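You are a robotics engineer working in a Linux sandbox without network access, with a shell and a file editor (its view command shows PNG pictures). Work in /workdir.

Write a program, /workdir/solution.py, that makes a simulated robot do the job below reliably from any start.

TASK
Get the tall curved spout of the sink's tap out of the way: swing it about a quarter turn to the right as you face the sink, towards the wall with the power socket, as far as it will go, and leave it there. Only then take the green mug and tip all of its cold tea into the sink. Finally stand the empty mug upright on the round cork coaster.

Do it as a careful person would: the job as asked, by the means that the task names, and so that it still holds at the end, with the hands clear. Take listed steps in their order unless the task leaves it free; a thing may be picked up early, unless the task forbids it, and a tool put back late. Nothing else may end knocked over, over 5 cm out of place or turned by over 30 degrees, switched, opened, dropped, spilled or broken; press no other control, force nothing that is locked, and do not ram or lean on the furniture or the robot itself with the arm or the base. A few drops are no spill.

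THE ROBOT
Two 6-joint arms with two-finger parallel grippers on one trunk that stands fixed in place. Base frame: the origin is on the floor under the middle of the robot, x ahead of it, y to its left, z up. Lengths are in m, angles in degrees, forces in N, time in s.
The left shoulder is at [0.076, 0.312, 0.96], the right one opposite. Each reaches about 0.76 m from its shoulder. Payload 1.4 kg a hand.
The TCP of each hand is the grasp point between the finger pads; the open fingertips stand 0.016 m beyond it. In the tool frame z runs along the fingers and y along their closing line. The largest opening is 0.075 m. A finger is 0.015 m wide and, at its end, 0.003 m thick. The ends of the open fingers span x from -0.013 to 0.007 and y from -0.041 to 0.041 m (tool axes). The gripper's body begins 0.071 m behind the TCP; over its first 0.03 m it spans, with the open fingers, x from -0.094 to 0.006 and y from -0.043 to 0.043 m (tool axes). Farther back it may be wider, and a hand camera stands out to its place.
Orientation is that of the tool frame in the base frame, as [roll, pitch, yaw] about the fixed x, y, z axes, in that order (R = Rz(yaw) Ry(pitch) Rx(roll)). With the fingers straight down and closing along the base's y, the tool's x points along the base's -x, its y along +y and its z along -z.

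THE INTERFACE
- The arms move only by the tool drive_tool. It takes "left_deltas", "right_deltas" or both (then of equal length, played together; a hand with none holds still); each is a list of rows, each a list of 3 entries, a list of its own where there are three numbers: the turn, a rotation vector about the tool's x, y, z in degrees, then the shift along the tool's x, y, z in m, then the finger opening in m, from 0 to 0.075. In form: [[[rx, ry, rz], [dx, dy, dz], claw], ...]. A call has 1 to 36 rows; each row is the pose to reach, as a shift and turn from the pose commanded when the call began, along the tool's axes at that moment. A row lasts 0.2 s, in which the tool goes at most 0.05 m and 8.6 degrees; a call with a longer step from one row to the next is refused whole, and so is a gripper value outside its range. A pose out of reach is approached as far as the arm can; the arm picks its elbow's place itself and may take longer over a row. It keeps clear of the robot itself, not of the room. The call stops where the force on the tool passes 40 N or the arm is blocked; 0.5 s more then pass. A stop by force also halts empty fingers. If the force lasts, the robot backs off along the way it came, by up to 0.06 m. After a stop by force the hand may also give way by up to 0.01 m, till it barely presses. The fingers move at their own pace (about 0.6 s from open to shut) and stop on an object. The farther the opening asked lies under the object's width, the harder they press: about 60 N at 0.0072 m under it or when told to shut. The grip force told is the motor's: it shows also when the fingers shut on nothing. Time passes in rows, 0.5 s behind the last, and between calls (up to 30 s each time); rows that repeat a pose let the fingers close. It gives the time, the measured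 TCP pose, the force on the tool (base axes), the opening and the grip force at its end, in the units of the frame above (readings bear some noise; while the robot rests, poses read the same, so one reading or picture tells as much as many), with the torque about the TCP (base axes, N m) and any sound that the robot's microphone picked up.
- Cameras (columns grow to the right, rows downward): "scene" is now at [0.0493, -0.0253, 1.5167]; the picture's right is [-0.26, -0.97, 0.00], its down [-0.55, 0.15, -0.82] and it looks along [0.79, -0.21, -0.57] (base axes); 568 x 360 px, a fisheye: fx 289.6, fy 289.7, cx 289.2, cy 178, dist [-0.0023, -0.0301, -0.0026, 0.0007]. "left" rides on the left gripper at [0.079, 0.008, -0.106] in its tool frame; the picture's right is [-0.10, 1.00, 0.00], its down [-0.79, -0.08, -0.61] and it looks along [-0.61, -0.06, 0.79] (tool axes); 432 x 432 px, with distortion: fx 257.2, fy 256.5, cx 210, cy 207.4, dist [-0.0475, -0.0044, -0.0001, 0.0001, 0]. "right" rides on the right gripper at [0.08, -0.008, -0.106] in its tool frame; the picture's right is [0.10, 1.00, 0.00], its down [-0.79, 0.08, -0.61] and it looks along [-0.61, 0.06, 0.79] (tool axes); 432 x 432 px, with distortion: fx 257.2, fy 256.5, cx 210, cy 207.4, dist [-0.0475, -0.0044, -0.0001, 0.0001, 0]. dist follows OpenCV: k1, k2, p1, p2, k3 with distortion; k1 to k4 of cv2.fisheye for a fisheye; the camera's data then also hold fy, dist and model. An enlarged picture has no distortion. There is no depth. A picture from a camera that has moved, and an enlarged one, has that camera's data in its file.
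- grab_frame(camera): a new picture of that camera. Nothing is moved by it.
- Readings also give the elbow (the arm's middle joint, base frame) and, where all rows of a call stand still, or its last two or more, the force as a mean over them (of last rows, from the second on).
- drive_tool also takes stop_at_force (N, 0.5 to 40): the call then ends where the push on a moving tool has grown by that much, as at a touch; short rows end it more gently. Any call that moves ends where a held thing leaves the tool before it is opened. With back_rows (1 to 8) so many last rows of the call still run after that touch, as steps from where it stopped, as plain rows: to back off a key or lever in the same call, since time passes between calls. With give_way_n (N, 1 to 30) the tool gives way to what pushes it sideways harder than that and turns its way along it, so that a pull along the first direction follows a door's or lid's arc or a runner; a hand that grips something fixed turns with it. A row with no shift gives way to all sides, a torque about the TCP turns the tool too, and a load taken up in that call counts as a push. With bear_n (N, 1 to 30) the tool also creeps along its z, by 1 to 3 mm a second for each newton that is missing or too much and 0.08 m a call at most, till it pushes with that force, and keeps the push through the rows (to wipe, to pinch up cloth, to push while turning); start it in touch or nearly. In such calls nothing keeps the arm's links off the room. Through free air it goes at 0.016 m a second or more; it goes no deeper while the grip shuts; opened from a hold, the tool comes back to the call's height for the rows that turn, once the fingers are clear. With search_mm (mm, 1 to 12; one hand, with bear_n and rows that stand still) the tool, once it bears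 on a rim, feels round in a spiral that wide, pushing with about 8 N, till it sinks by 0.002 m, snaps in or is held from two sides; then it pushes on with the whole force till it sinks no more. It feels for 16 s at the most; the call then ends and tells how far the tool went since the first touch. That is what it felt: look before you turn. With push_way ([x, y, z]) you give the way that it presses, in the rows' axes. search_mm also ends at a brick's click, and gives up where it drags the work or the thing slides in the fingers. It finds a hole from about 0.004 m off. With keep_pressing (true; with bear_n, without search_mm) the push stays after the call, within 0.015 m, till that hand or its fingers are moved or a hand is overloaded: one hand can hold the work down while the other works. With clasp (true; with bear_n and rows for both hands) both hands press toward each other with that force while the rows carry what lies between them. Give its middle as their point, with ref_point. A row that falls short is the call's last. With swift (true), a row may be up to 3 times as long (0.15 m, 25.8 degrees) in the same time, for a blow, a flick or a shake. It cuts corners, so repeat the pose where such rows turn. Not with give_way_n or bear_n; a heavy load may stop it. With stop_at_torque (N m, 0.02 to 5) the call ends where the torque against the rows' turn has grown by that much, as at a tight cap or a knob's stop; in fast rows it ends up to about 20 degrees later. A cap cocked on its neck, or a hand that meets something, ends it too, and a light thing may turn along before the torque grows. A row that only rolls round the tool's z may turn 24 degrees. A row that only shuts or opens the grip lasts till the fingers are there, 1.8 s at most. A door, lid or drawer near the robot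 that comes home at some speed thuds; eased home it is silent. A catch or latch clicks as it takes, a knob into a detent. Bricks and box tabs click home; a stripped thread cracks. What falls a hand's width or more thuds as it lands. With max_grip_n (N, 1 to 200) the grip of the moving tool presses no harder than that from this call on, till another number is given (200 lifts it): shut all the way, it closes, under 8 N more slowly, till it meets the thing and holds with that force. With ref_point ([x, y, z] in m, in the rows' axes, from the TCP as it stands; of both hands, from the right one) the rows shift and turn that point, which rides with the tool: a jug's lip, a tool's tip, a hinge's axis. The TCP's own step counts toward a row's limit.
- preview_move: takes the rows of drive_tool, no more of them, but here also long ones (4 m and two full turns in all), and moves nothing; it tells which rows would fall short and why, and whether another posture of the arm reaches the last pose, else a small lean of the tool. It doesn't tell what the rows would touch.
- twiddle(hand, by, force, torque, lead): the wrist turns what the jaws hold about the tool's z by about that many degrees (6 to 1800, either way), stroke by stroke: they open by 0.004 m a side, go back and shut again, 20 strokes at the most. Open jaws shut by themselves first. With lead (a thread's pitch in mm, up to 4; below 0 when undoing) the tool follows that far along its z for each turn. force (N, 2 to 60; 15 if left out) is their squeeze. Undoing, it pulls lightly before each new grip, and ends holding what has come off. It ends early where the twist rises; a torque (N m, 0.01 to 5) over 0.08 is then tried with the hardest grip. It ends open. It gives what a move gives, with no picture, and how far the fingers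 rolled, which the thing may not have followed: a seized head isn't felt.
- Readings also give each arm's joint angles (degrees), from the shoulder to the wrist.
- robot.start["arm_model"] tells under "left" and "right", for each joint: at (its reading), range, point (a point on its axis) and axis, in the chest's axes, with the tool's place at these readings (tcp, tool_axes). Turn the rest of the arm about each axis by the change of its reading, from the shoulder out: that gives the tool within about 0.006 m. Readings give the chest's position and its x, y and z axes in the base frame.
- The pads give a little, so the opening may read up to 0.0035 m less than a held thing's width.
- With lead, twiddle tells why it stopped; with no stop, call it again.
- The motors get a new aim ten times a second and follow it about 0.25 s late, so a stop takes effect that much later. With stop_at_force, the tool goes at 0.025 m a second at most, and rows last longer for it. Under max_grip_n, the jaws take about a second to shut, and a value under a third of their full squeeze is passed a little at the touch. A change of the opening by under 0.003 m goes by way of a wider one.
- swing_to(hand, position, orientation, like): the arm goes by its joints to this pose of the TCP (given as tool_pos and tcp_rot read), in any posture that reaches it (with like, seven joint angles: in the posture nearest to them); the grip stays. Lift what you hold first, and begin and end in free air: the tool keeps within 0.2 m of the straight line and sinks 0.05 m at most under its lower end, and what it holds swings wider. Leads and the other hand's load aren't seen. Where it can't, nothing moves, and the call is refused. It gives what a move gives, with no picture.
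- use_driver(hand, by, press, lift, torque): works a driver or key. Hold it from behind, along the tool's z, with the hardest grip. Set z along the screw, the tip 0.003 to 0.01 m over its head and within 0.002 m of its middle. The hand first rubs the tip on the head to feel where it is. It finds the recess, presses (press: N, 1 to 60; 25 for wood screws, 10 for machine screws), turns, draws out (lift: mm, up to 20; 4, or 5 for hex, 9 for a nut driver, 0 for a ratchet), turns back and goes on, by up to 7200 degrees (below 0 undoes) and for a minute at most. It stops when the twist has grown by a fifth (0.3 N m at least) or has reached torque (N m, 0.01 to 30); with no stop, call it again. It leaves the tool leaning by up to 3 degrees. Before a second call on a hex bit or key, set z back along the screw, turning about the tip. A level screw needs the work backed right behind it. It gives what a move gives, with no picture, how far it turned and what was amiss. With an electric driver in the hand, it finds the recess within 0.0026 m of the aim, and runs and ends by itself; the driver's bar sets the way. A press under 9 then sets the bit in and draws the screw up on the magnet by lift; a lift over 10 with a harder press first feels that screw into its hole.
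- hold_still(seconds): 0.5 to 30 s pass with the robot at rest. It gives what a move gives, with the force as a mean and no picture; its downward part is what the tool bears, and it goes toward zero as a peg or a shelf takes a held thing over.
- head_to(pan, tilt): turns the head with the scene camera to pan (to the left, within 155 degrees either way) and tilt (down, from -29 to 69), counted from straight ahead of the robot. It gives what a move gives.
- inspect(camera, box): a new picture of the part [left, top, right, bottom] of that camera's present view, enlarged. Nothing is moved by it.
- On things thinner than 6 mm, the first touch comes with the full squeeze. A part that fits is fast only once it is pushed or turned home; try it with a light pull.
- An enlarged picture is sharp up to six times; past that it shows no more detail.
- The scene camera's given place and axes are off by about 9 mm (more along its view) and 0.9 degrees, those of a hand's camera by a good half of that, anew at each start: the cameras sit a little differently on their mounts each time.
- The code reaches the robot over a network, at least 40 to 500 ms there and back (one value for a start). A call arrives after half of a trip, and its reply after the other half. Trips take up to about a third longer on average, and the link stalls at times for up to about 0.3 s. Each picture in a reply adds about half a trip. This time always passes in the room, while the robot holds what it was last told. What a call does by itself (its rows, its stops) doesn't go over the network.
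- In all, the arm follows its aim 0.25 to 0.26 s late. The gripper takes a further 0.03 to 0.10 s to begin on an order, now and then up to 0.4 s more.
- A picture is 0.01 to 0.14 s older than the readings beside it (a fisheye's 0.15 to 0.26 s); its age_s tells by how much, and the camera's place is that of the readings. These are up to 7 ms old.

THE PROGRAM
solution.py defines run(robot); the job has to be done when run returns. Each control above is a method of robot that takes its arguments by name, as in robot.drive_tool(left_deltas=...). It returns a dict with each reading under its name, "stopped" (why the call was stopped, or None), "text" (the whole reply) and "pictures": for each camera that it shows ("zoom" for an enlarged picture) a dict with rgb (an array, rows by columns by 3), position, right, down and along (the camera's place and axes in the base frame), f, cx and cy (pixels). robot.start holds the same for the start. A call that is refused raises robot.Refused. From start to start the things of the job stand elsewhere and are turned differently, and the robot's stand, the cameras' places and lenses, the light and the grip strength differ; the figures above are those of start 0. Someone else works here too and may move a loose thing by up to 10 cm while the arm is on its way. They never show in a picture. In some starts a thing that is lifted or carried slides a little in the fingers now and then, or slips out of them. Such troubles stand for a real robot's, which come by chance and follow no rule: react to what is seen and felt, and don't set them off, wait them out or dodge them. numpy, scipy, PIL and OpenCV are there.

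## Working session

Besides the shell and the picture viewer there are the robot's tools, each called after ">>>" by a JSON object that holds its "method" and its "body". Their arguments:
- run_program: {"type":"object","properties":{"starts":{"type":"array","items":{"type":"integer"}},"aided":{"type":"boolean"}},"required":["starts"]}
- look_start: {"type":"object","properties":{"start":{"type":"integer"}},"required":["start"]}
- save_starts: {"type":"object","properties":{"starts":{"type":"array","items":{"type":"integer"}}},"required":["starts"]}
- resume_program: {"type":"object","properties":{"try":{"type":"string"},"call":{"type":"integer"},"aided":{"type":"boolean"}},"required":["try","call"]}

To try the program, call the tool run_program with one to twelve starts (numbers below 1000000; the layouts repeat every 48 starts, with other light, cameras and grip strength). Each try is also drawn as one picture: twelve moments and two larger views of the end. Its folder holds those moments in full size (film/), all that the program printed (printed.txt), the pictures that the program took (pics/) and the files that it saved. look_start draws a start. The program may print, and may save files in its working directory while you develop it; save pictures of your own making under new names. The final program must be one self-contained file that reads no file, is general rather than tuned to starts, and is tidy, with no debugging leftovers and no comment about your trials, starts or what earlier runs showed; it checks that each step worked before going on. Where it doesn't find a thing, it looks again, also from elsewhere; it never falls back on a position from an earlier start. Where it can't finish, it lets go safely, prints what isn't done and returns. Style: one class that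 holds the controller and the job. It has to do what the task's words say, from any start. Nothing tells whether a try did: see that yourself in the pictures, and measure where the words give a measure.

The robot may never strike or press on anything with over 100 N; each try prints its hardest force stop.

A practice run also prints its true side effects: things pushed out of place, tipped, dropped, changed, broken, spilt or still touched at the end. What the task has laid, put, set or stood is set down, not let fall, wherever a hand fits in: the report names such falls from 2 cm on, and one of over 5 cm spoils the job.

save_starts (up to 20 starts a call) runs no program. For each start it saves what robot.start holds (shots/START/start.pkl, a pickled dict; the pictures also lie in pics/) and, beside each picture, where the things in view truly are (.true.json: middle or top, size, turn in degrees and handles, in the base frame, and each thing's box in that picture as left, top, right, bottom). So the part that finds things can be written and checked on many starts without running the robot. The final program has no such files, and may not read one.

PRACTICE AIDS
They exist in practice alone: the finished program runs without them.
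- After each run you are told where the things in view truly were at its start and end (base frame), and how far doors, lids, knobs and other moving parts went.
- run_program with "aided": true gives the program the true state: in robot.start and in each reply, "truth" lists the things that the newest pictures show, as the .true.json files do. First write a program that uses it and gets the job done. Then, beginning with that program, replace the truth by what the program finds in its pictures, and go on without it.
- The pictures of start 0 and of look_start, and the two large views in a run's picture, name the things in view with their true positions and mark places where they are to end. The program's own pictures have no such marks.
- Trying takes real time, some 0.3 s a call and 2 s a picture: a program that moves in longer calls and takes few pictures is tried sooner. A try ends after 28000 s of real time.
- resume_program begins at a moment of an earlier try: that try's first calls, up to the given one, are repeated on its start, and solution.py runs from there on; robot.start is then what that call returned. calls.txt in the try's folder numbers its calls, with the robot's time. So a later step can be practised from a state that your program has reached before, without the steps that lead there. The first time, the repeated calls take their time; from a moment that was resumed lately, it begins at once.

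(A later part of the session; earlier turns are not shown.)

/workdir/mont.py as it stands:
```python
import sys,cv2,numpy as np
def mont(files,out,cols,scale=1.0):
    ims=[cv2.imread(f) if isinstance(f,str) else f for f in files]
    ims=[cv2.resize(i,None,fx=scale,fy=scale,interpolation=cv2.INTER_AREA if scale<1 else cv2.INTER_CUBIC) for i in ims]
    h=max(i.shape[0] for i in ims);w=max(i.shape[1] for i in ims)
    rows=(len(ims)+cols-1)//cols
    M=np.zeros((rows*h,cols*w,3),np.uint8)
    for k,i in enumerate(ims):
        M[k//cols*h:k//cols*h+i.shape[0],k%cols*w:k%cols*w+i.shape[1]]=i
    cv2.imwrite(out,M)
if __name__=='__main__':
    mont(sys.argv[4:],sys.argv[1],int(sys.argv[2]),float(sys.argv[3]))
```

>>> {"method": "run_program", "body": {"starts": [0], "aided": true}}

```text
start 0: the program ran to its end; ended at 4 s after 6 calls; force stops 0; side effects: counter sink tap spout was not taken as far as it goes; picture: runs/003_start0/film.png
truly, at the start (base frame, m): tap spout middle [0.811, -0.137, 1.182], turned to -30.0 degrees (shut 0.0, open 60.0); mug middle [0.469, 0.153, 0.957], turned 52.0 degrees; sink bowl middle [0.644, -0.176, 0.752], turned -90.0 degrees; coaster top [0.651, 0.224, 0.916], turned -98.0 degrees; kitchen scale tare button middle [0.442, 0.525, 0.929], slid to -0.0 (shut 0.0, open 0.002); sponge middle [0.448, 0.38, 0.926]; kitchen scale middle [0.528, 0.58, 0.919], turned -90.0 degrees; tap lever middle [0.878, -0.235, 0.982], turned to -0.0 degrees (shut 0.0, open 40.0); tumbler middle [0.628, 0.333, 0.956], turned -90.0 degrees; top service counter drawer middle [0.575, 0.493, 0.779], slid to 0.0 (shut 0.0, open 0.475); mug middle [0.488, -0.74, 0.957], turned -120.0 degrees
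truly, at the end (base frame, m): tap spout middle [0.811, -0.137, 1.182], turned to -30.0 degrees (shut 0.0, open 60.0); mug middle [0.469, 0.153, 0.957], turned 52.0 degrees; sink bowl middle [0.644, -0.176, 0.752], turned -90.0 degrees; coaster top [0.651, 0.224, 0.916], turned -98.0 degrees; kitchen scale tare button middle [0.442, 0.525, 0.929], slid to -0.0 (shut 0.0, open 0.002); sponge middle [0.448, 0.38, 0.926]; kitchen scale middle [0.528, 0.58, 0.919], turned -90.0 degrees; tap lever middle [0.878, -0.235, 0.982], turned to -0.0 degrees (shut 0.0, open 40.0); tumbler middle [0.628, 0.333, 0.956], turned -90.0 degrees; top service counter drawer middle [0.575, 0.493, 0.779], slid to 0.0 (shut 0.0, open 0.475); mug middle [0.488, -0.74, 0.957], turned -120.0 degrees
truly, parts that move: tap spout turns from 0 (shut) to 60 (open) degrees: -30 at the start, -30 to -30 on the way, -30 at the end; kitchen scale tare button slides from 0 (shut) to 2 (open) mm: -0 at the start, -0 to -0 on the way, -0 at the end; tap lever turns from 0 (shut) to 40 (open) degrees: -0 at the start, -0 to -0 on the way, -0 at the end; top service counter drawer slides from 0 (shut) to 475 (open) mm: 0 at the start, 0 to 0 on the way, 0 at the end
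4, 1.0345]
left_tcp_rot: [179.1, 0.5, -179.9]
left_contact_force: [0.1, -1.1, -0.2]
left_ft_torque: [-0.01, 0.03, -0.02]
left_width: 0.0751
left_grasp_force: 0.1
left_joint angles: [-36.2, 1.3, 0.0, 90.7, 87.1, 90.4, -36.0]
left_elbow: [0.0805, 0.3144, 1.2239]
right_tool_pos: [0.4997, -0.2971, 0.9312]
right_tcp_rot: [-179.8, 0.8, -179.8]
right_contact_force: [8.5, -1.3, 2.4]
right_ft_torque: [-0.01, 0.05, 0.03]
right_width: 0.0749
right_grasp_force: 0.0
right_joint angles: [0.5, 54.5, 0.0, 35.8, 88.9, 90.2, 0.3]
right_elbow: [0.2939, -0.3006, 1.1117]
right hand out of reach, approached as far as the arm can: row 2 (row 2: joint 4 at its end (1 is at the shoulder); short by 0.011 m and 0.0 degrees)
right joints allow a turn about the tool's z of: [120.0, -120.0]
chest position: [0.0001, -0.0002, 0.9601]
chest axes: [[1.0, 0.0, 0.0], [0.0, 1.0, 0.0], [0.0, 0.0, 1.0]]
head pan, tilt: [-14.9, 34.9]
dict_keys(['stopped', 'text', 'time_s', 'left_tool_pos', 'left_tcp_rot', 'left_contact_force', 'left_ft_torque', 'left_width', 'left_grasp_force', 'left_joint angles', 'left_elbow', 'right_tool_pos', 'right_tcp_rot', 'right_contact_force', 'right_ft_torque', 'right_width', 'right_grasp_force', 'right_joint angles', 'right_elbow', 'right hand out of reach, approached as far as the arm can', "right joints allow a turn about the tool's z of", 'chest position', 'chest axes', 'head pan, tilt', 'truth', 'pictures']) dict_keys([])
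time_s: 2.5
left_tool_pos: [0.2389, 0.4644, 1.0345]
left_tcp_rot: [179.1, 0.5, -179.9]
left_contact_force: [0.1, 0.9, -1.3]
left_ft_torque: [0.0, 0.0, 0.03]
left_width: 0.0751
left_grasp_force: 0.1
left_joint angles: [-36.2, 1.3, 0.0, 90.7, 87.1, 90.4, -36.0]
left_elbow: [0.0805, 0.3144, 1.2239]
right_tool_pos: [0.4982, -0.2967, 0.9297]
right_tcp_rot: [-179.8, 0.4, -179.8]
right_contact_force: [7.1, -0.2, 3.0]
right_ft_torque: [0.02, 0.06, 0.04]
right_width: 0.0749
right_grasp_force: 0.1
right_joint angles: [0.5, 54.5, 0.0, 36.1, 88.9, 90.2, 0.3]
right_elbow: [0.2939, -0.3006, 1.1117]
chest position: [0.0001, -0.0002, 0.9601]
chest axes: [[1.0, 0.0, 0.0], [0.0, 1.0, 0.0], [0.0, 0.0, 1.0]]
head pan, tilt: [0.0, 39.9]
dict_keys([])
2.37 times; it has an f, cx and cy of its own {'position': array([ 0.0488, -0.    ,  1.5082]), 'right': array([-6.e-04, -1.e+00,  0.e+00]), 'down': array([-6.421e-01,  4.000e-04, -7.666e-01]), 'along': array([ 7.666e-01, -4.000e-04, -6.421e-01]), 'f': 686.0, 'cx': 73.0, 'cy': 187.4, 'age_s': 0.186, 'rgb': (568, 568, 3)}
```

```bash
cd /workdir; ls runs/003_start0 runs/003_start0/pics runs/003_start0/film; cat runs/003_start0/calls.txt | cut -c1-200; python3 mont.py v/a.png 2 1 runs/003_start0/pics/*zoom*.png
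```

```text
runs/003_start0:
calls.txt
film
film.png
log.pkl
pics
printed.txt
solution.py

runs/003_start0/film:
00_0s.png
01_0s.png
02_0s.png
03_0s.png
04_0s.png
05_0s.png
06_4s.png
07_4s.png
08_4s.png
09_4s.png
10_4s.png
11_4s.png

runs/003_start0/pics:
000_left.json
000_left.png
000_right.json
000_right.png
000_scene.json
000_scene.png
003_zoom.json
003_zoom.png
004_zoom.json
004_zoom.png
005_zoom.json
005_zoom.png
006_zoom.json
006_zoom.png
1 1.1 s drive_tool
2 2.5 s head_to
3 2.8 s inspect
4 3.2 s inspect
5 3.6 s inspect
6 4.0 s inspect
```

View /workdir/v/a.png

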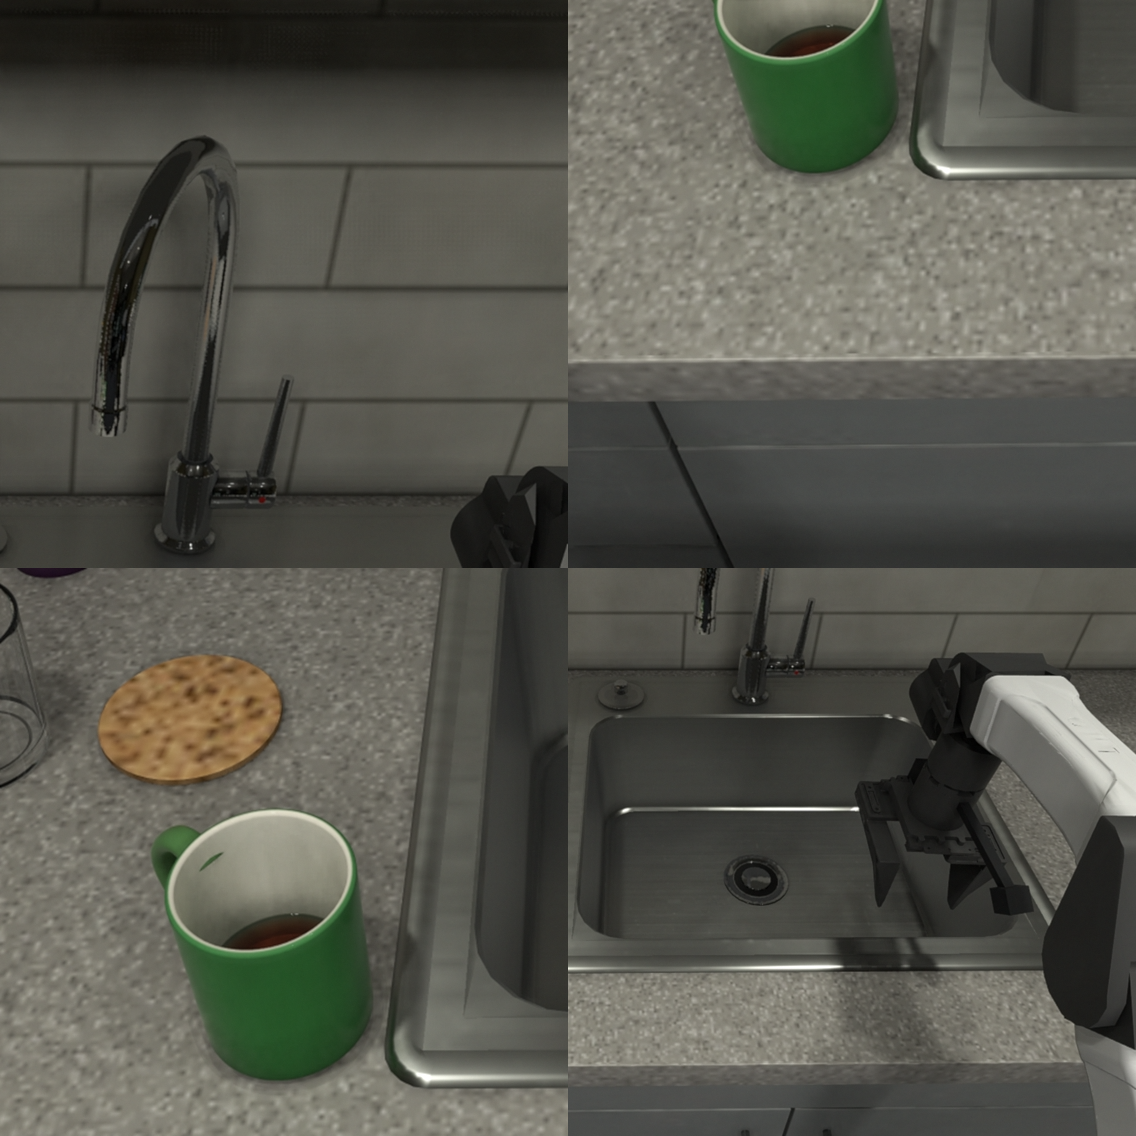

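View /workdir/runs/003_start0/film.png

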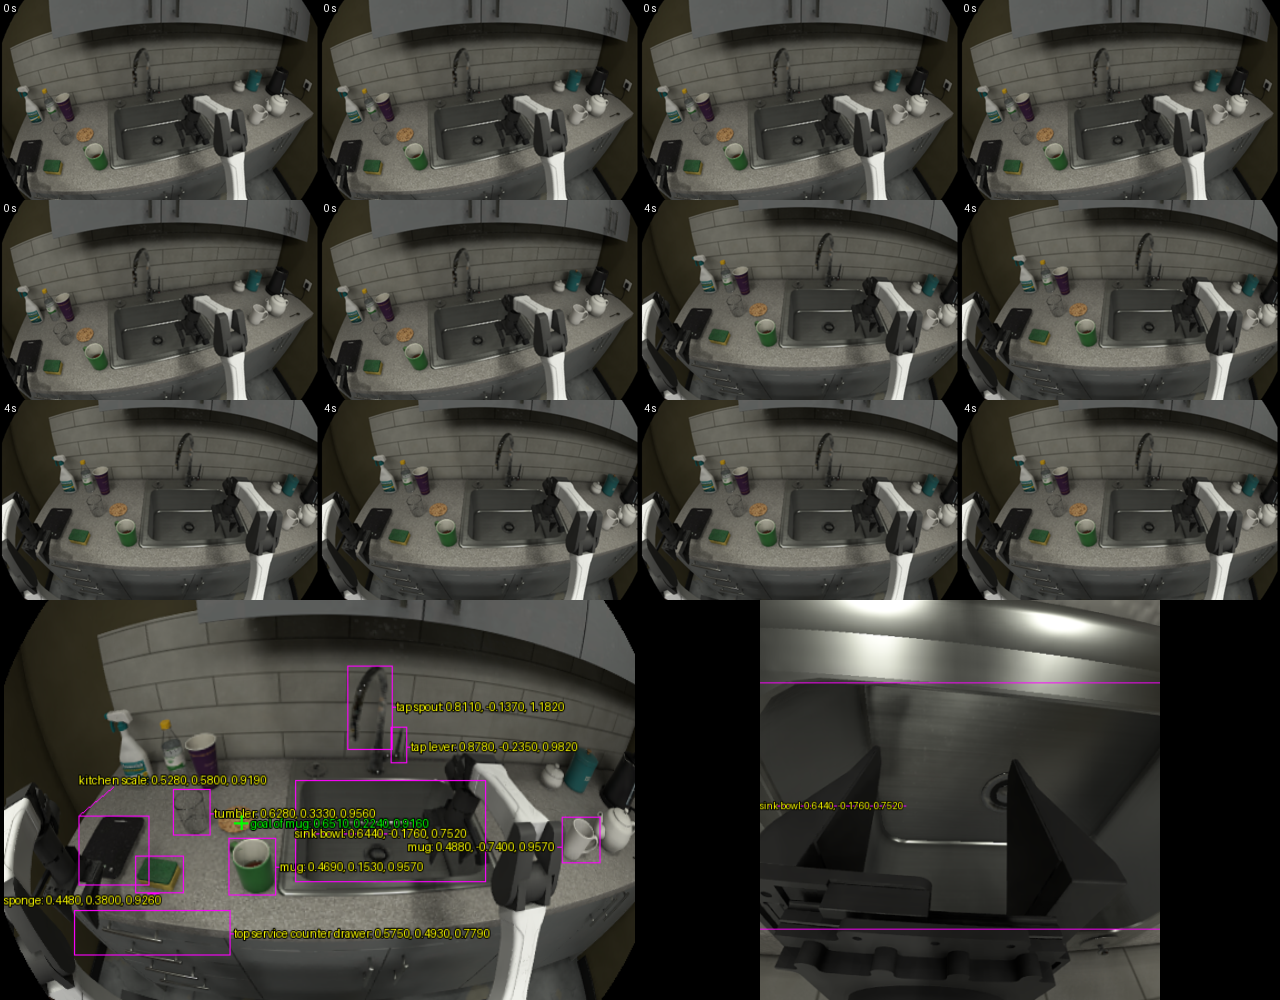

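```bash
cd /workdir; cat > lib.py <<'E'
import numpy as np, cv2, pickle
from scipy.spatial.transform import Rotation as Rot, Slerp
from scipy.optimize import least_squares
def rot(axis,deg): return Rot.from_rotvec(np.radians(deg)*np.asarray(axis,float)).as_matrix()
def aim(heading,pitch,roll=0):
    base=np.array([[0,0,1],[0,1,0],[-1,0,0]],float)
    return rot([0,0,1],heading)@rot([0,1,0],pitch)@base@rot([0,0,1],roll)
class Arm:
    def __init__(s,start,hand):
        m=start['arm_model'][hand]
        s.idx=[i for i in range(7) if np.linalg.norm(m['axis'][i])>0.5]
        s.c=np.array(start['chest position'])
        s.at=np.array(m['at'])[s.idx]; s.rng=np.array(m['range'])[s.idx]
        s.pt=np.array(m['point'])[s.idx]+s.c; s.ax=np.array(m['axis'])[s.idx]
        s.ax/=np.linalg.norm(s.ax,axis=1)[:,None]
        s.tcp=np.array(m['tcp'])+s.c; s.R=Rot.from_matrix(np.array(m['tool_axes']).T).as_matrix()
    def fk(s,q,full=False):
        R=np.eye(3);t=np.zeros(3);P=[];A=[]
        for i in range(6):
            P.append(R@s.pt[i]+t);A.append(R@s.ax[i])
            r=cv2.Rodrigues(s.ax[i]*np.radians(q[i]-s.at[i]))[0]
            t=t+R@(s.pt[i]-r@s.pt[i]);R=R@r
        if full: return R@s.tcp+t,R@s.R,np.array(P),np.array(A)
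        return R@s.tcp+t,R@s.R
    def ik(s,p,R,q0,margin=0):
        q=np.array(q0,float)
        for it in range(100):
            pp,RR,P,A=s.fk(q,True)
            e=np.r_[p-pp,0.2*cv2.Rodrigues(R@RR.T)[0].ravel()]
            if np.linalg.norm(e)<1e-4: break
            J=np.vstack([np.cross(A,pp-P).T,0.2*A.T])
            dq=np.degrees(np.linalg.solve(J.T@J+1e-4*np.eye(6),J.T@e))
            dq*=min(1,15/np.abs(dq).max())
            q=np.clip(q+dq,s.rng[:,0]+margin,s.rng[:,1]-margin)
        return q,np.linalg.norm(e)
def pose(r,h): return np.array(r[h+'_tool_pos']),Rot.from_euler('xyz',r[h+'_tcp_rot'],degrees=True).as_matrix()
def camR(c): return Rot.from_matrix(np.array([c['right'],c['down'],c['along']]).T).as_matrix()
def project(c,P):
    X=(np.atleast_2d(P)-c['position'])@camR(c)
    x=X[:,:2]/X[:,2:]
    r=np.linalg.norm(x,axis=1)+1e-12
    m=c.get('model')
    if m=='fisheye':
        t=np.arctan(r);k=c['dist'];x=x*(t*(1+k[0]*t**2+k[1]*t**4+k[2]*t**6+k[3]*t**8)/r)[:,None]
    elif m=='radial':
        k=c['dist'];x=x*(1+k[0]*r**2+k[1]*r**4)[:,None]
    return x*[c['f'],c.get('fy',c['f'])]+[c['cx'],c['cy']]
def rays(c,uv):
    uv=np.atleast_2d(np.asarray(uv,float))
    K=np.array([[c['f'],0,c['cx']],[0,c.get('fy',c['f']),c['cy']],[0,0,1]])
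    m=c.get('model')
    if m=='fisheye': x=cv2.fisheye.undistortPoints(uv[:,None],K,np.array(c['dist'],float))[:,0]
    elif m=='radial': x=cv2.undistortPoints(uv[:,None],K,np.array(c['dist'],float))[:,0]
    else: x=(uv-K[:2,2])/[K[0,0],K[1,1]]
    d=np.c_[x,np.ones(len(x))]@camR(c).T
    return d/np.linalg.norm(d,axis=1)[:,None]
def onplane(c,uv,z):
    d=rays(c,uv);p=np.array(c['position']);return p+d*((z-p[2])/d[:,2])[:,None]
class Ctl:
    def __init__(s,robot):
        s.rb=robot;s.r=robot.start;s.log=[('start',s.r)]
        s.cmd={h:pose(s.r,h) for h in('left','right')}
        s.claw={h:min(0.075,s.r[h+'_width']) for h in('left','right')}
    def note(s,tag,r):
        s.log.append((tag,r))
        if 'left_tool_pos' in r: s.r=r
        return r
    def save(s): pickle.dump(s.log,open('log.pkl','wb'))
    def show(s,h,tag=''):
        r=s.r;p,R=pose(r,h);cp,cR=s.cmd[h]
        ex=[l for l in r['text'].split('\n') if not l.startswith(('left_','right_','chest','head','time_s','truth')) and 'joints allow' not in l]
        print(tag,'t',r['time_s'],'p',p,'err',np.round((p-cp)*1000,1),np.round(np.degrees(Rot.from_matrix(R@cR.T).as_rotvec()),1),'F',r[h+'_contact_force'],'w',r[h+'_width'],'q',r[h+'_joint angles'],r['stopped'] or '',ex or '')
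    def move(s,h,poses,claw=None,step=0.03,turn=7,hold=0,tag='',**kw):
        if claw is not None: s.claw[h]=claw
        seq=[];p0,R0=s.cmd[h]
        for p,R in poses:
            p=np.array(p,float);rv=Rot.from_matrix(R0.T@R).as_rotvec()
            n=max(1,int(np.ceil(max(np.linalg.norm(p-p0)/step,np.degrees(np.linalg.norm(rv))/turn))))
            for i in range(1,n+1): seq.append((p0+(p-p0)*i/n,R0@Rot.from_rotvec(rv*i/n).as_matrix()))
            p0,R0=p,R
        seq+=[seq[-1]]*hold
        for k in range(0,len(seq),36):
            p0,R0=s.cmd[h];part=seq[k:k+36]
            rows=[[np.degrees(Rot.from_matrix(R0.T@R).as_rotvec()).tolist(),(R0.T@(p-p0)).tolist(),s.claw[h]] for p,R in part]
            r=s.note('move '+tag,s.rb.drive_tool(**{h+'_deltas':rows},**kw))
            s.cmd[h]=part[-1]; r['cmd']=part[-1]
            if r['stopped']:
                s.show(h,tag);s.cmd[h]=pose(r,h);return r
        s.show(h,tag);return r
    def swing(s,h,p,R,tag=''):
        r=s.note('swing '+tag,s.rb.swing_to(hand=h,position=list(map(float,p)),orientation=Rot.from_matrix(R).as_euler('xyz',degrees=True).tolist()))
        s.cmd[h]=(np.array(p,float),R);s.show(h,tag);return r
    def grab(s,cam,tag=''): return s.note('grab '+tag,s.rb.grab_frame(camera=cam))['pictures'][cam]
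    def zoom(s,c,P,half,tag='',cam='scene'):
        u,v=project(c,P)[0];H,W=c['rgb'].shape[:2]
        u=np.clip(u,half,W-half);v=np.clip(v,half,H-half)
        return s.note('zoom '+tag,s.rb.inspect(camera=cam,box=[int(u-half),int(v-half),int(u+half),int(v+half)]))['pictures']['zoom']
def thing(r,name):
    T=r['truth'];T=T['things'] if isinstance(T,dict) else T
    return [t for t in T if t['name']==name and t.get('centre',[0,0])[1]>-0.5]
E
python3 - <<'E'
import sys; sys.path.insert(0,'/workdir')
from lib import *
np.set_printoptions(precision=4,suppress=True)
L=pickle.load(open('/workdir/runs/003_start0/log.pkl','rb'))
print(type(L[0]['truth']),len(L[0]['truth']),len(L[1]['truth']),L[3].keys(),L[3]['text'][:300])
a=Arm(L[0],'right')
q=np.array(L[1]['right_joint angles'])[a.idx]
print(a.fk(q),pose(L[1],'right'))
print(a.fk([0,0,90,0,90,0],True))
for hd in(0,):
  for p in (-20,-10,0,20,30,45):
    for z in (0.99,1.13):
      x=0.5
      while a.ik(np.array([x,-0.3,z]),aim(0,p),[0,40,60,0,90,0])[1]<5e-4: x+=0.002
      print(p,z,round(x-0.06,3),a.ik(np.array([x-0.002,-0.3,z]),aim(0,p),[0,40,60,0,90,0])[0])
E
cat > solution.py <<'E'
import sys; sys.path.insert(0,'/workdir')
from lib import *
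def run(robot):
    c=Ctl(robot)
    try:
        p,R=c.cmd['right']
        c.move('right',[(p+[0.02,0,0.06],aim(0,80)),(p+[0.03,0,0.2],aim(0,40))])
        c.note('head',robot.head_to(pan=0,tilt=40))
        sc=c.grab('scene')
        c.move('right',[([0.45,-0.1,1.15],aim(70,0,0))],hold=2)
        c.zoom(sc,[0.43,-0.17,1.15],70)
        c.grab('right')
        c.move('right',[([0.45,-0.1,1.15],aim(80,0,45))],hold=2)
        c.zoom(sc,[0.43,-0.17,1.15],70)
        c.move('right',[([0.45,-0.1,1.15],aim(80,0,-45))],hold=2)
        c.zoom(sc,[0.43,-0.17,1.15],70)
        c.move('right',[([0.45,-0.1,1.15],aim(80,0,-45))],hold=2,claw=0)
        c.zoom(sc,[0.43,-0.17,1.15],70)
        c.swing('right',[0.6,-0.1,1.14],aim(20,10,0))
        c.grab('right')
        c.grab('scene')
    finally: c.save()
E
```

```text
<class 'list'> 11 11 dict_keys(['stopped', 'text', '3.97 times; it has an f, cx and cy of its own', 'truth', 'pictures']) 3.97 times; it has an f, cx and cy of its own
(array([ 0.4997, -0.2967,  0.9312]), array([[-0.9999, -0.0034,  0.0139],
       [-0.0034,  1.    , -0.0033],
       [-0.0138, -0.0034, -0.9999]])) (array([ 0.4997, -0.2971,  0.9312]), array([[-0.9999, -0.0034,  0.014 ],
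       [-0.0035,  1.    , -0.0034],
       [-0.014 , -0.0035, -0.9999]]))
(array([ 0.5654, -0.3002,  1.24  ]), array([[-0.0001, -0.0001,  1.    ],
       [ 0.0001,  1.    ,  0.0001],
       [-1.    ,  0.0001, -0.0001]]), array([[ 0.0601, -0.3002,  0.9192],
       [ 0.0801, -0.3002,  0.9601],
       [ 0.0801, -0.3002,  1.2241],
       [ 0.3251, -0.3001,  1.2841],
       [ 0.3991, -0.3002,  1.3236],
       [ 0.4344, -0.3002,  1.284 ]]), array([[ 0.    ,  0.    ,  1.    ],
       [-0.    ,  1.    ,  0.    ],
       [-0.    ,  1.    ,  0.    ],
       [-0.    ,  1.    ,  0.    ],
       [-0.0001, -0.    , -1.    ],
       [ 1.    ,  0.0001, -0.0001]]))
-20 0.99 0.44 [  0.0396  24.099  159.0745 -88.      90.0412  -0.0173]
-20 1.13 0.762 [  0.0175  72.2034  20.5073 -22.7215  90.0205  -0.0098]
-10 0.99 0.782 [  0.0169  86.5121  13.7473 -20.2741  90.0207  -0.0067]
-10 1.13 0.752 [ 0.0179 66.5458 21.9548 -8.5145 90.0216 -0.0068]
0 0.99 0.772 [ 0.0171 77.5915 22.2739 -9.8819 90.0211 -0.0036]
0 1.13 0.732 [ 0.0183 63.4535 17.9814  8.5433 90.0224 -0.0036]
20 0.99 0.726 [ 0.0177 72.7322 13.7476 23.4852 90.0207  0.0027]
20 1.13 0.658 [ 0.0202 55.4021 13.7473 40.7994 90.0229  0.0036]
30 0.99 0.688 [ 0.0183 65.0855 20.9342 33.9563 90.0198  0.0059]
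30 1.13 0.606 [ 0.0216 47.5355 19.7901 52.6489 90.0226  0.0076]
45 0.99 0.622 [ 0.0194 60.442  19.8122 54.7181 90.0176  0.0107]
45 1.13 0.52 [ 0.0242 42.7607 16.4415 75.7701 90.0209  0.014 ]
```

>>> {"method": "run_program", "body": {"starts": [0], "aided": true}}

```text
start 0: the program ran to its end; ended at 21 s after 15 calls; force stops 0; side effects: counter sink tap spout was not taken as far as it goes; picture: runs/004_start0/film.png
truly, at the start (base frame, m): tap spout middle [0.811, -0.137, 1.182], turned to -30.0 degrees (shut 0.0, open 60.0); mug middle [0.469, 0.153, 0.957], turned 52.0 degrees; sink bowl middle [0.644, -0.176, 0.752], turned -90.0 degrees; coaster top [0.651, 0.224, 0.916], turned -98.0 degrees; kitchen scale tare button middle [0.442, 0.525, 0.929], slid to -0.0 (shut 0.0, open 0.002); sponge middle [0.448, 0.38, 0.926]; kitchen scale middle [0.528, 0.58, 0.919], turned -90.0 degrees; tap lever middle [0.878, -0.235, 0.982], turned to -0.0 degrees (shut 0.0, open 40.0); tumbler middle [0.628, 0.333, 0.956], turned -90.0 degrees; top service counter drawer middle [0.575, 0.493, 0.779], slid to 0.0 (shut 0.0, open 0.475); mug middle [0.488, -0.74, 0.957], turned -120.0 degrees
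truly, at the end (base frame, m): tap spout middle [0.811, -0.137, 1.182], turned to -30.0 degrees (shut 0.0, open 60.0); mug middle [0.469, 0.153, 0.957], turned 52.0 degrees; sink bowl middle [0.644, -0.176, 0.752], turned -90.0 degrees; coaster top [0.651, 0.224, 0.916], turned -98.0 degrees; kitchen scale tare button middle [0.442, 0.525, 0.929], slid to -0.0 (shut 0.0, open 0.002); sponge middle [0.448, 0.38, 0.926]; kitchen scale middle [0.528, 0.58, 0.919], turned -90.0 degrees; tap lever middle [0.878, -0.235, 0.982], turned to -0.0 degrees (shut 0.0, open 40.0); sink stopper middle [0.872, 0.014, 0.926], turned -90.0 degrees; coaster middle [0.651, 0.224, 0.913], turned -98.0 degrees; tumbler middle [0.628, 0.333, 0.956], turned -90.0 degrees; top service counter drawer middle [0.575, 0.493, 0.779], slid to 0.0 (shut 0.0, open 0.475)
truly, parts that move: tap spout turns from 0 (shut) to 60 (open) degrees: -30 at the start, -30 to -30 on the way, -30 at the end; kitchen scale tare button slides from 0 (shut) to 2 (open) mm: -0 at the start, -0 to -0 on the way, -0 at the end; tap lever turns from 0 (shut) to 40 (open) degrees: -0 at the start, -0 to -0 on the way, -0 at the end; top service counter drawer slides from 0 (shut) to 475 (open) mm: 0 at the start, 0 to 0 on the way, 0 at the end
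 t 2.5 p [ 0.5292 -0.2989  1.081 ] err [ 0.3 -0.5 -0.4] [-0.2  0.1 -0.1] F [0.1, -0.3, -1.4] w 0.0749 q [0.3, 10.1, 0.0, 82.4, 37.6, 90.4, 0.1]  
 t 7.9 p [ 0.4495 -0.1012  1.1538] err [-0.5 -1.2  3.8] [-0.1 -0.7 -0.3] F [-0.8, -0.6, 1.9] w 0.0749 q [7.4, -2.3, 0.0, 112.1, -20.1, 27.7, -0.4]  
 t 11.3 p [ 0.4475 -0.0987  1.1508] err [-2.5  1.3  0.8] [-0.2 -0.2  0.1] F [-1.8, 1.0, -0.4] w 0.0749 q [4.7, 10.4, 0.0, 101.8, -21.7, 14.6, 44.4]  
 t 15.5 p [ 0.4514 -0.0998  1.1484] err [ 1.4  0.2 -1.6] [ 0.1  0.5 -0. ] F [5.3, 0.1, 1.1] w 0.0749 q [7.2, -1.6, 0.0, 115.5, -24.0, 17.2, -44.4]  
 t 17.7 p [ 0.4515 -0.1     1.1484] err [ 1.5  0.  -1.6] [ 0.1  0.5 -0. ] F [0.1, -0.3, 0.2] w 0.0001 q [7.1, -1.6, 0.0, 115.5, -24.0, 17.1, -44.4]  
 t 19.6 p [ 0.5981 -0.1014  1.1412] err [-1.9 -1.4  1.2] [-0.1 -0.3  0.2] F [-6.7, -3.4, -3.0] w 0.0001 q [20.3, 15.9, 0.0, 85.3, -1.4, 90.1, -0.2]
```

```bash
cd /workdir; python3 mont.py v/a.png 3 1 runs/004_start0/pics/*zoom*.png $(ls runs/004_start0/pics/*right.png | tail -2); python3 -c "
import cv2,numpy as np
a=cv2.imread('v/a.png'); cv2.imwrite('v/a.png',(255*(a/255.)**0.6).astype(np.uint8))"
```

```text
(no output)
```

View /workdir/v/a.png

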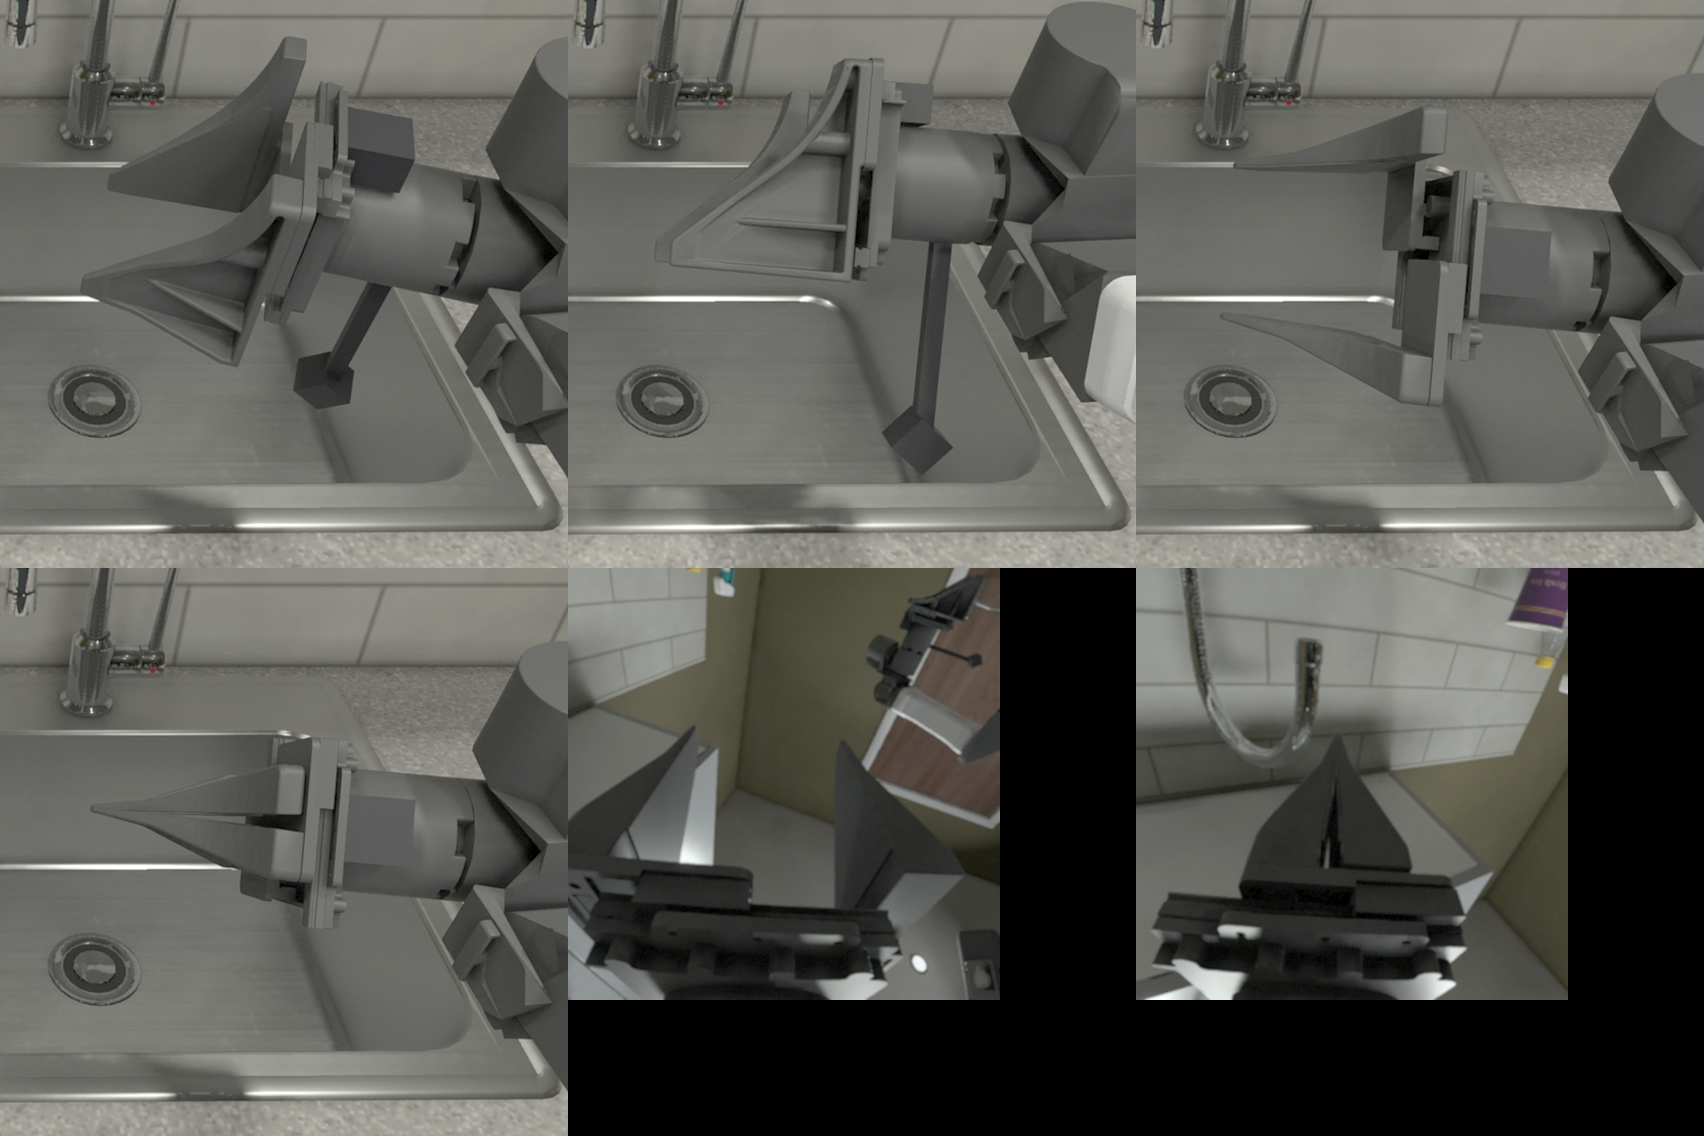

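```bash
cd /workdir; python3 - <<'E'
import sys; sys.path.insert(0,'/workdir')
from lib import *
from mont import mont
np.set_printoptions(precision=4,suppress=True)
L=pickle.load(open('/workdir/runs/003_start0/log.pkl','rb'))
Z=[l['pictures']['zoom'] for l in L[3:]]
c=Z[0]
def onvert(c,uv,p0,n):
    d=rays(c,uv);p=np.array(c['position']);return p+d*(((p0-p)@n)/(d@n))[:,None]
piv=np.array([0.878,-0.176,1.002])
print('base',onvert(c,[[185,540],[196,460],[222,230],[288,377],[262,498]],piv,np.array([1,0,0])))
print('tip',onvert(c,[[108,432],[111,360],[93,360],[129,360]],np.array([0.713,-0.081,1]),np.array([1,0,0])))
print('top',onvert(c,[[203,136]],np.array([0.815,-0.081,1]),np.array([1,0,0])))
c=Z[2]
print('coaster',onplane(c,[[190,717-568]],0.916))
print('rim',onplane(c,[[264,881-568],[168,890-568],[360,872-568]],1.005), 0.469-0.019*np.cos(np.radians(52)),0.153-0.019*np.sin(np.radians(52)))
c=Z[3]
print('drain',onvert(c,[[757-568,879-568]],np.array([0.644,0,0]),np.array([1,0,0])))
print('sink',onplane(c,np.array([[757,716],[757,938],[757,970],[757,669],[757,1063],[585,800]])-568,0.91))
ims=[]
for s in (0,1,3,9,12,31):
    d=pickle.load(open(f'shots/{s}/start.pkl','rb'));c=d['pictures']['scene']
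    X,Y=np.meshgrid(np.arange(1.05,0.25,-0.002),np.arange(0.75,-0.75,-0.002),indexing='ij')
    uv=project(c,np.c_[X.ravel(),Y.ravel(),np.full(X.size,0.91)]).reshape(*X.shape,2).astype(np.float32)
    ims.append(cv2.remap(c['rgb'],uv[...,0],uv[...,1],cv2.INTER_CUBIC)[...,::-1].copy())
mont(ims,'v/a.png',2)
E
```

```text
base [[ 0.878  -0.1611  0.927 ]
 [ 0.878  -0.162   1.0081]
 [ 0.878  -0.16    1.2007]
 [ 0.878  -0.2266  1.0839]
 [ 0.878  -0.2225  0.9707]]
tip [[ 0.713  -0.0698  1.1289]
 [ 0.713  -0.0686  1.18  ]
 [ 0.713  -0.0573  1.18  ]
 [ 0.713  -0.0799  1.18  ]]
top [[ 0.815  -0.1284  1.2842]]
coaster [[0.6648 0.2424 0.916 ]]
rim [[0.47   0.1517 1.005 ]
 [0.4651 0.1921 1.005 ]
 [0.475  0.1108 1.005 ]] 0.4573024319688125 0.13802779568147228
drain [[ 0.644  -0.155   0.7946]]
sink [[ 0.8523 -0.1696  0.91  ]
 [ 0.4699 -0.1198  0.91  ]
 [ 0.4325 -0.1149  0.91  ]
 [ 0.9779 -0.1859  0.91  ]
 [ 0.3392 -0.1028  0.91  ]
 [ 0.6755  0.0702  0.91  ]]
```

View /workdir/v/a.png

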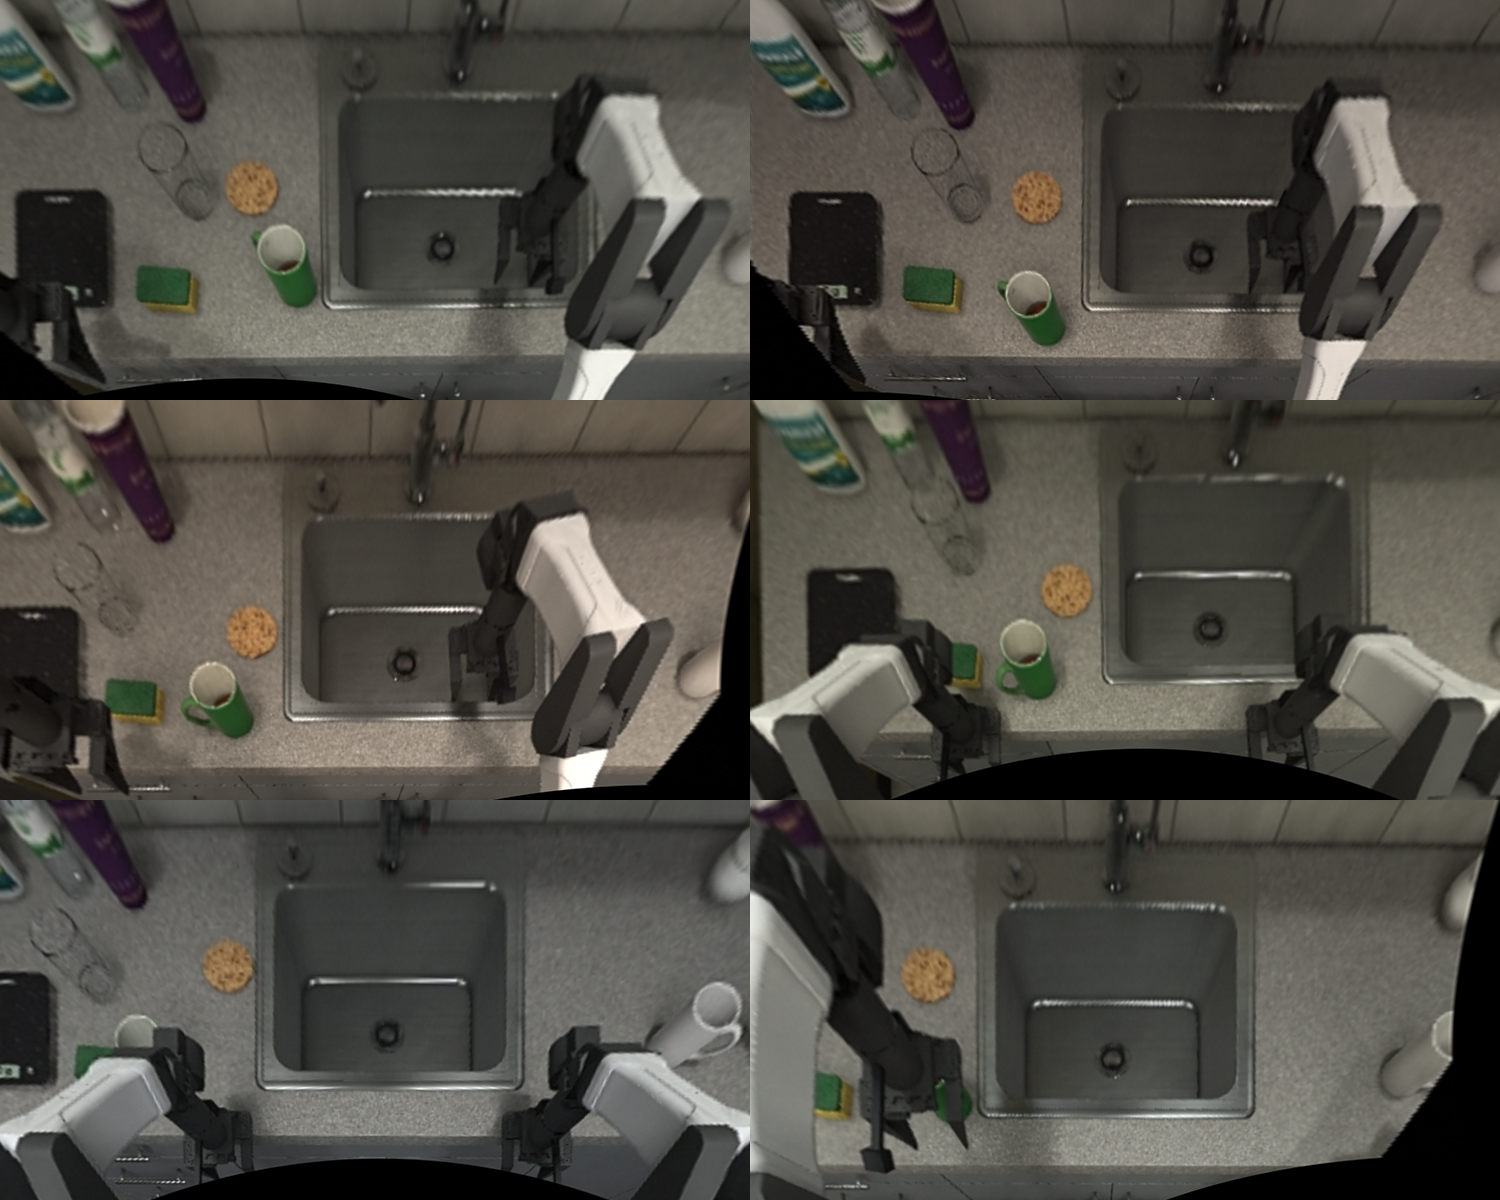

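```bash
cd /workdir; cat > solution.py <<'E'
import sys; sys.path.insert(0,'/workdir')
from lib import *
Z=np.array([0,0,1.])
def u(a): return np.array([np.cos(np.radians(a)),np.sin(np.radians(a)),0])
def head(v): return np.degrees(np.arctan2(v[1],v[0]))
def run(robot):
    c=Ctl(robot)
    def mug(): 
        m=thing(c.r,'mug')[0]; print('   mug',{k:v for k,v in m.items() if k not in('name','box','size')}); return m
    try:
        p,R=c.cmd['right']
        c.move('right',[(p+[0.0,0,0.06],aim(0,80)),(p+[0.0,0,0.25],aim(0,30))])
        c.note('head',robot.head_to(pan=0,tilt=40))
        sc=c.grab('scene')
        piv=np.array(thing(c.r,'tap spout')[0]['pivot']); piv[2]=1.14
        sh=np.array([0.06,-0.3,0])
        def push(a,off=0):
            t=piv+0.19*u(180+a);h=head(t-sh)
            return t+0.02*u(h)+(0.018+off)*u(h+90),aim(h,-10)
        p,R=push(-30,0.04)
        c.move('right',[(p-0.12*R[:,2],R),(p,R)],claw=0)
        for a in (-30,0,30):
            c.move('right',[push(b) for b in range(a,a+31,3)],step=0.012,tag=str(a+30)); print(thing(c.r,'tap spout')[0]['now'])
        for k in range(1,5):
            c.move('right',[push(60,-0.008*k)],step=0.004,hold=2); print(thing(c.r,'tap spout')[0]['now'])
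        c.zoom(sc,piv+[-0.05,-0.08,0],60)
        p,R=push(60,0.03)
        c.move('right',[(p,R),(p-0.15*R[:,2],R),([0.35,-0.45,1.18],aim(-25,30))]); print(thing(c.r,'tap spout')[0]['now'])
        c.zoom(sc,piv+[-0.05,-0.08,0],60)
        m=mug(); ax=np.array(m['centre'])-0.019*u(m['yaw']); ax[2]=1.005
        sh=np.array([0.06,0.3,0]); h=head(ax-sh)+20; th=38
        g=ax+0.034*u(h+90)+0.004*u(h)-0.010*Z; R=aim(h,th)
        p,_=c.cmd['left']
        c.move('left',[(p+[0,0,0.1],aim(0,55)),(g+0.06*Z-0.04*u(h),R)],claw=0.045,hold=2)
        c.grab('left'); c.zoom(sc,ax,45)
        c.move('left',[(g+0.03*Z,R),(g,R)],step=0.01,hold=2); mug()
        c.grab('left'); c.zoom(sc,ax,45)
        c.move('left',[(g,R)],claw=0,hold=3); mug()
        c.move('left',[(g+0.09*Z,R)],step=0.01,hold=2); mug()
        c.grab('left'); c.zoom(sc,ax+0.09*Z,45)
    finally: c.save()
E
```

```text
(no output)
```

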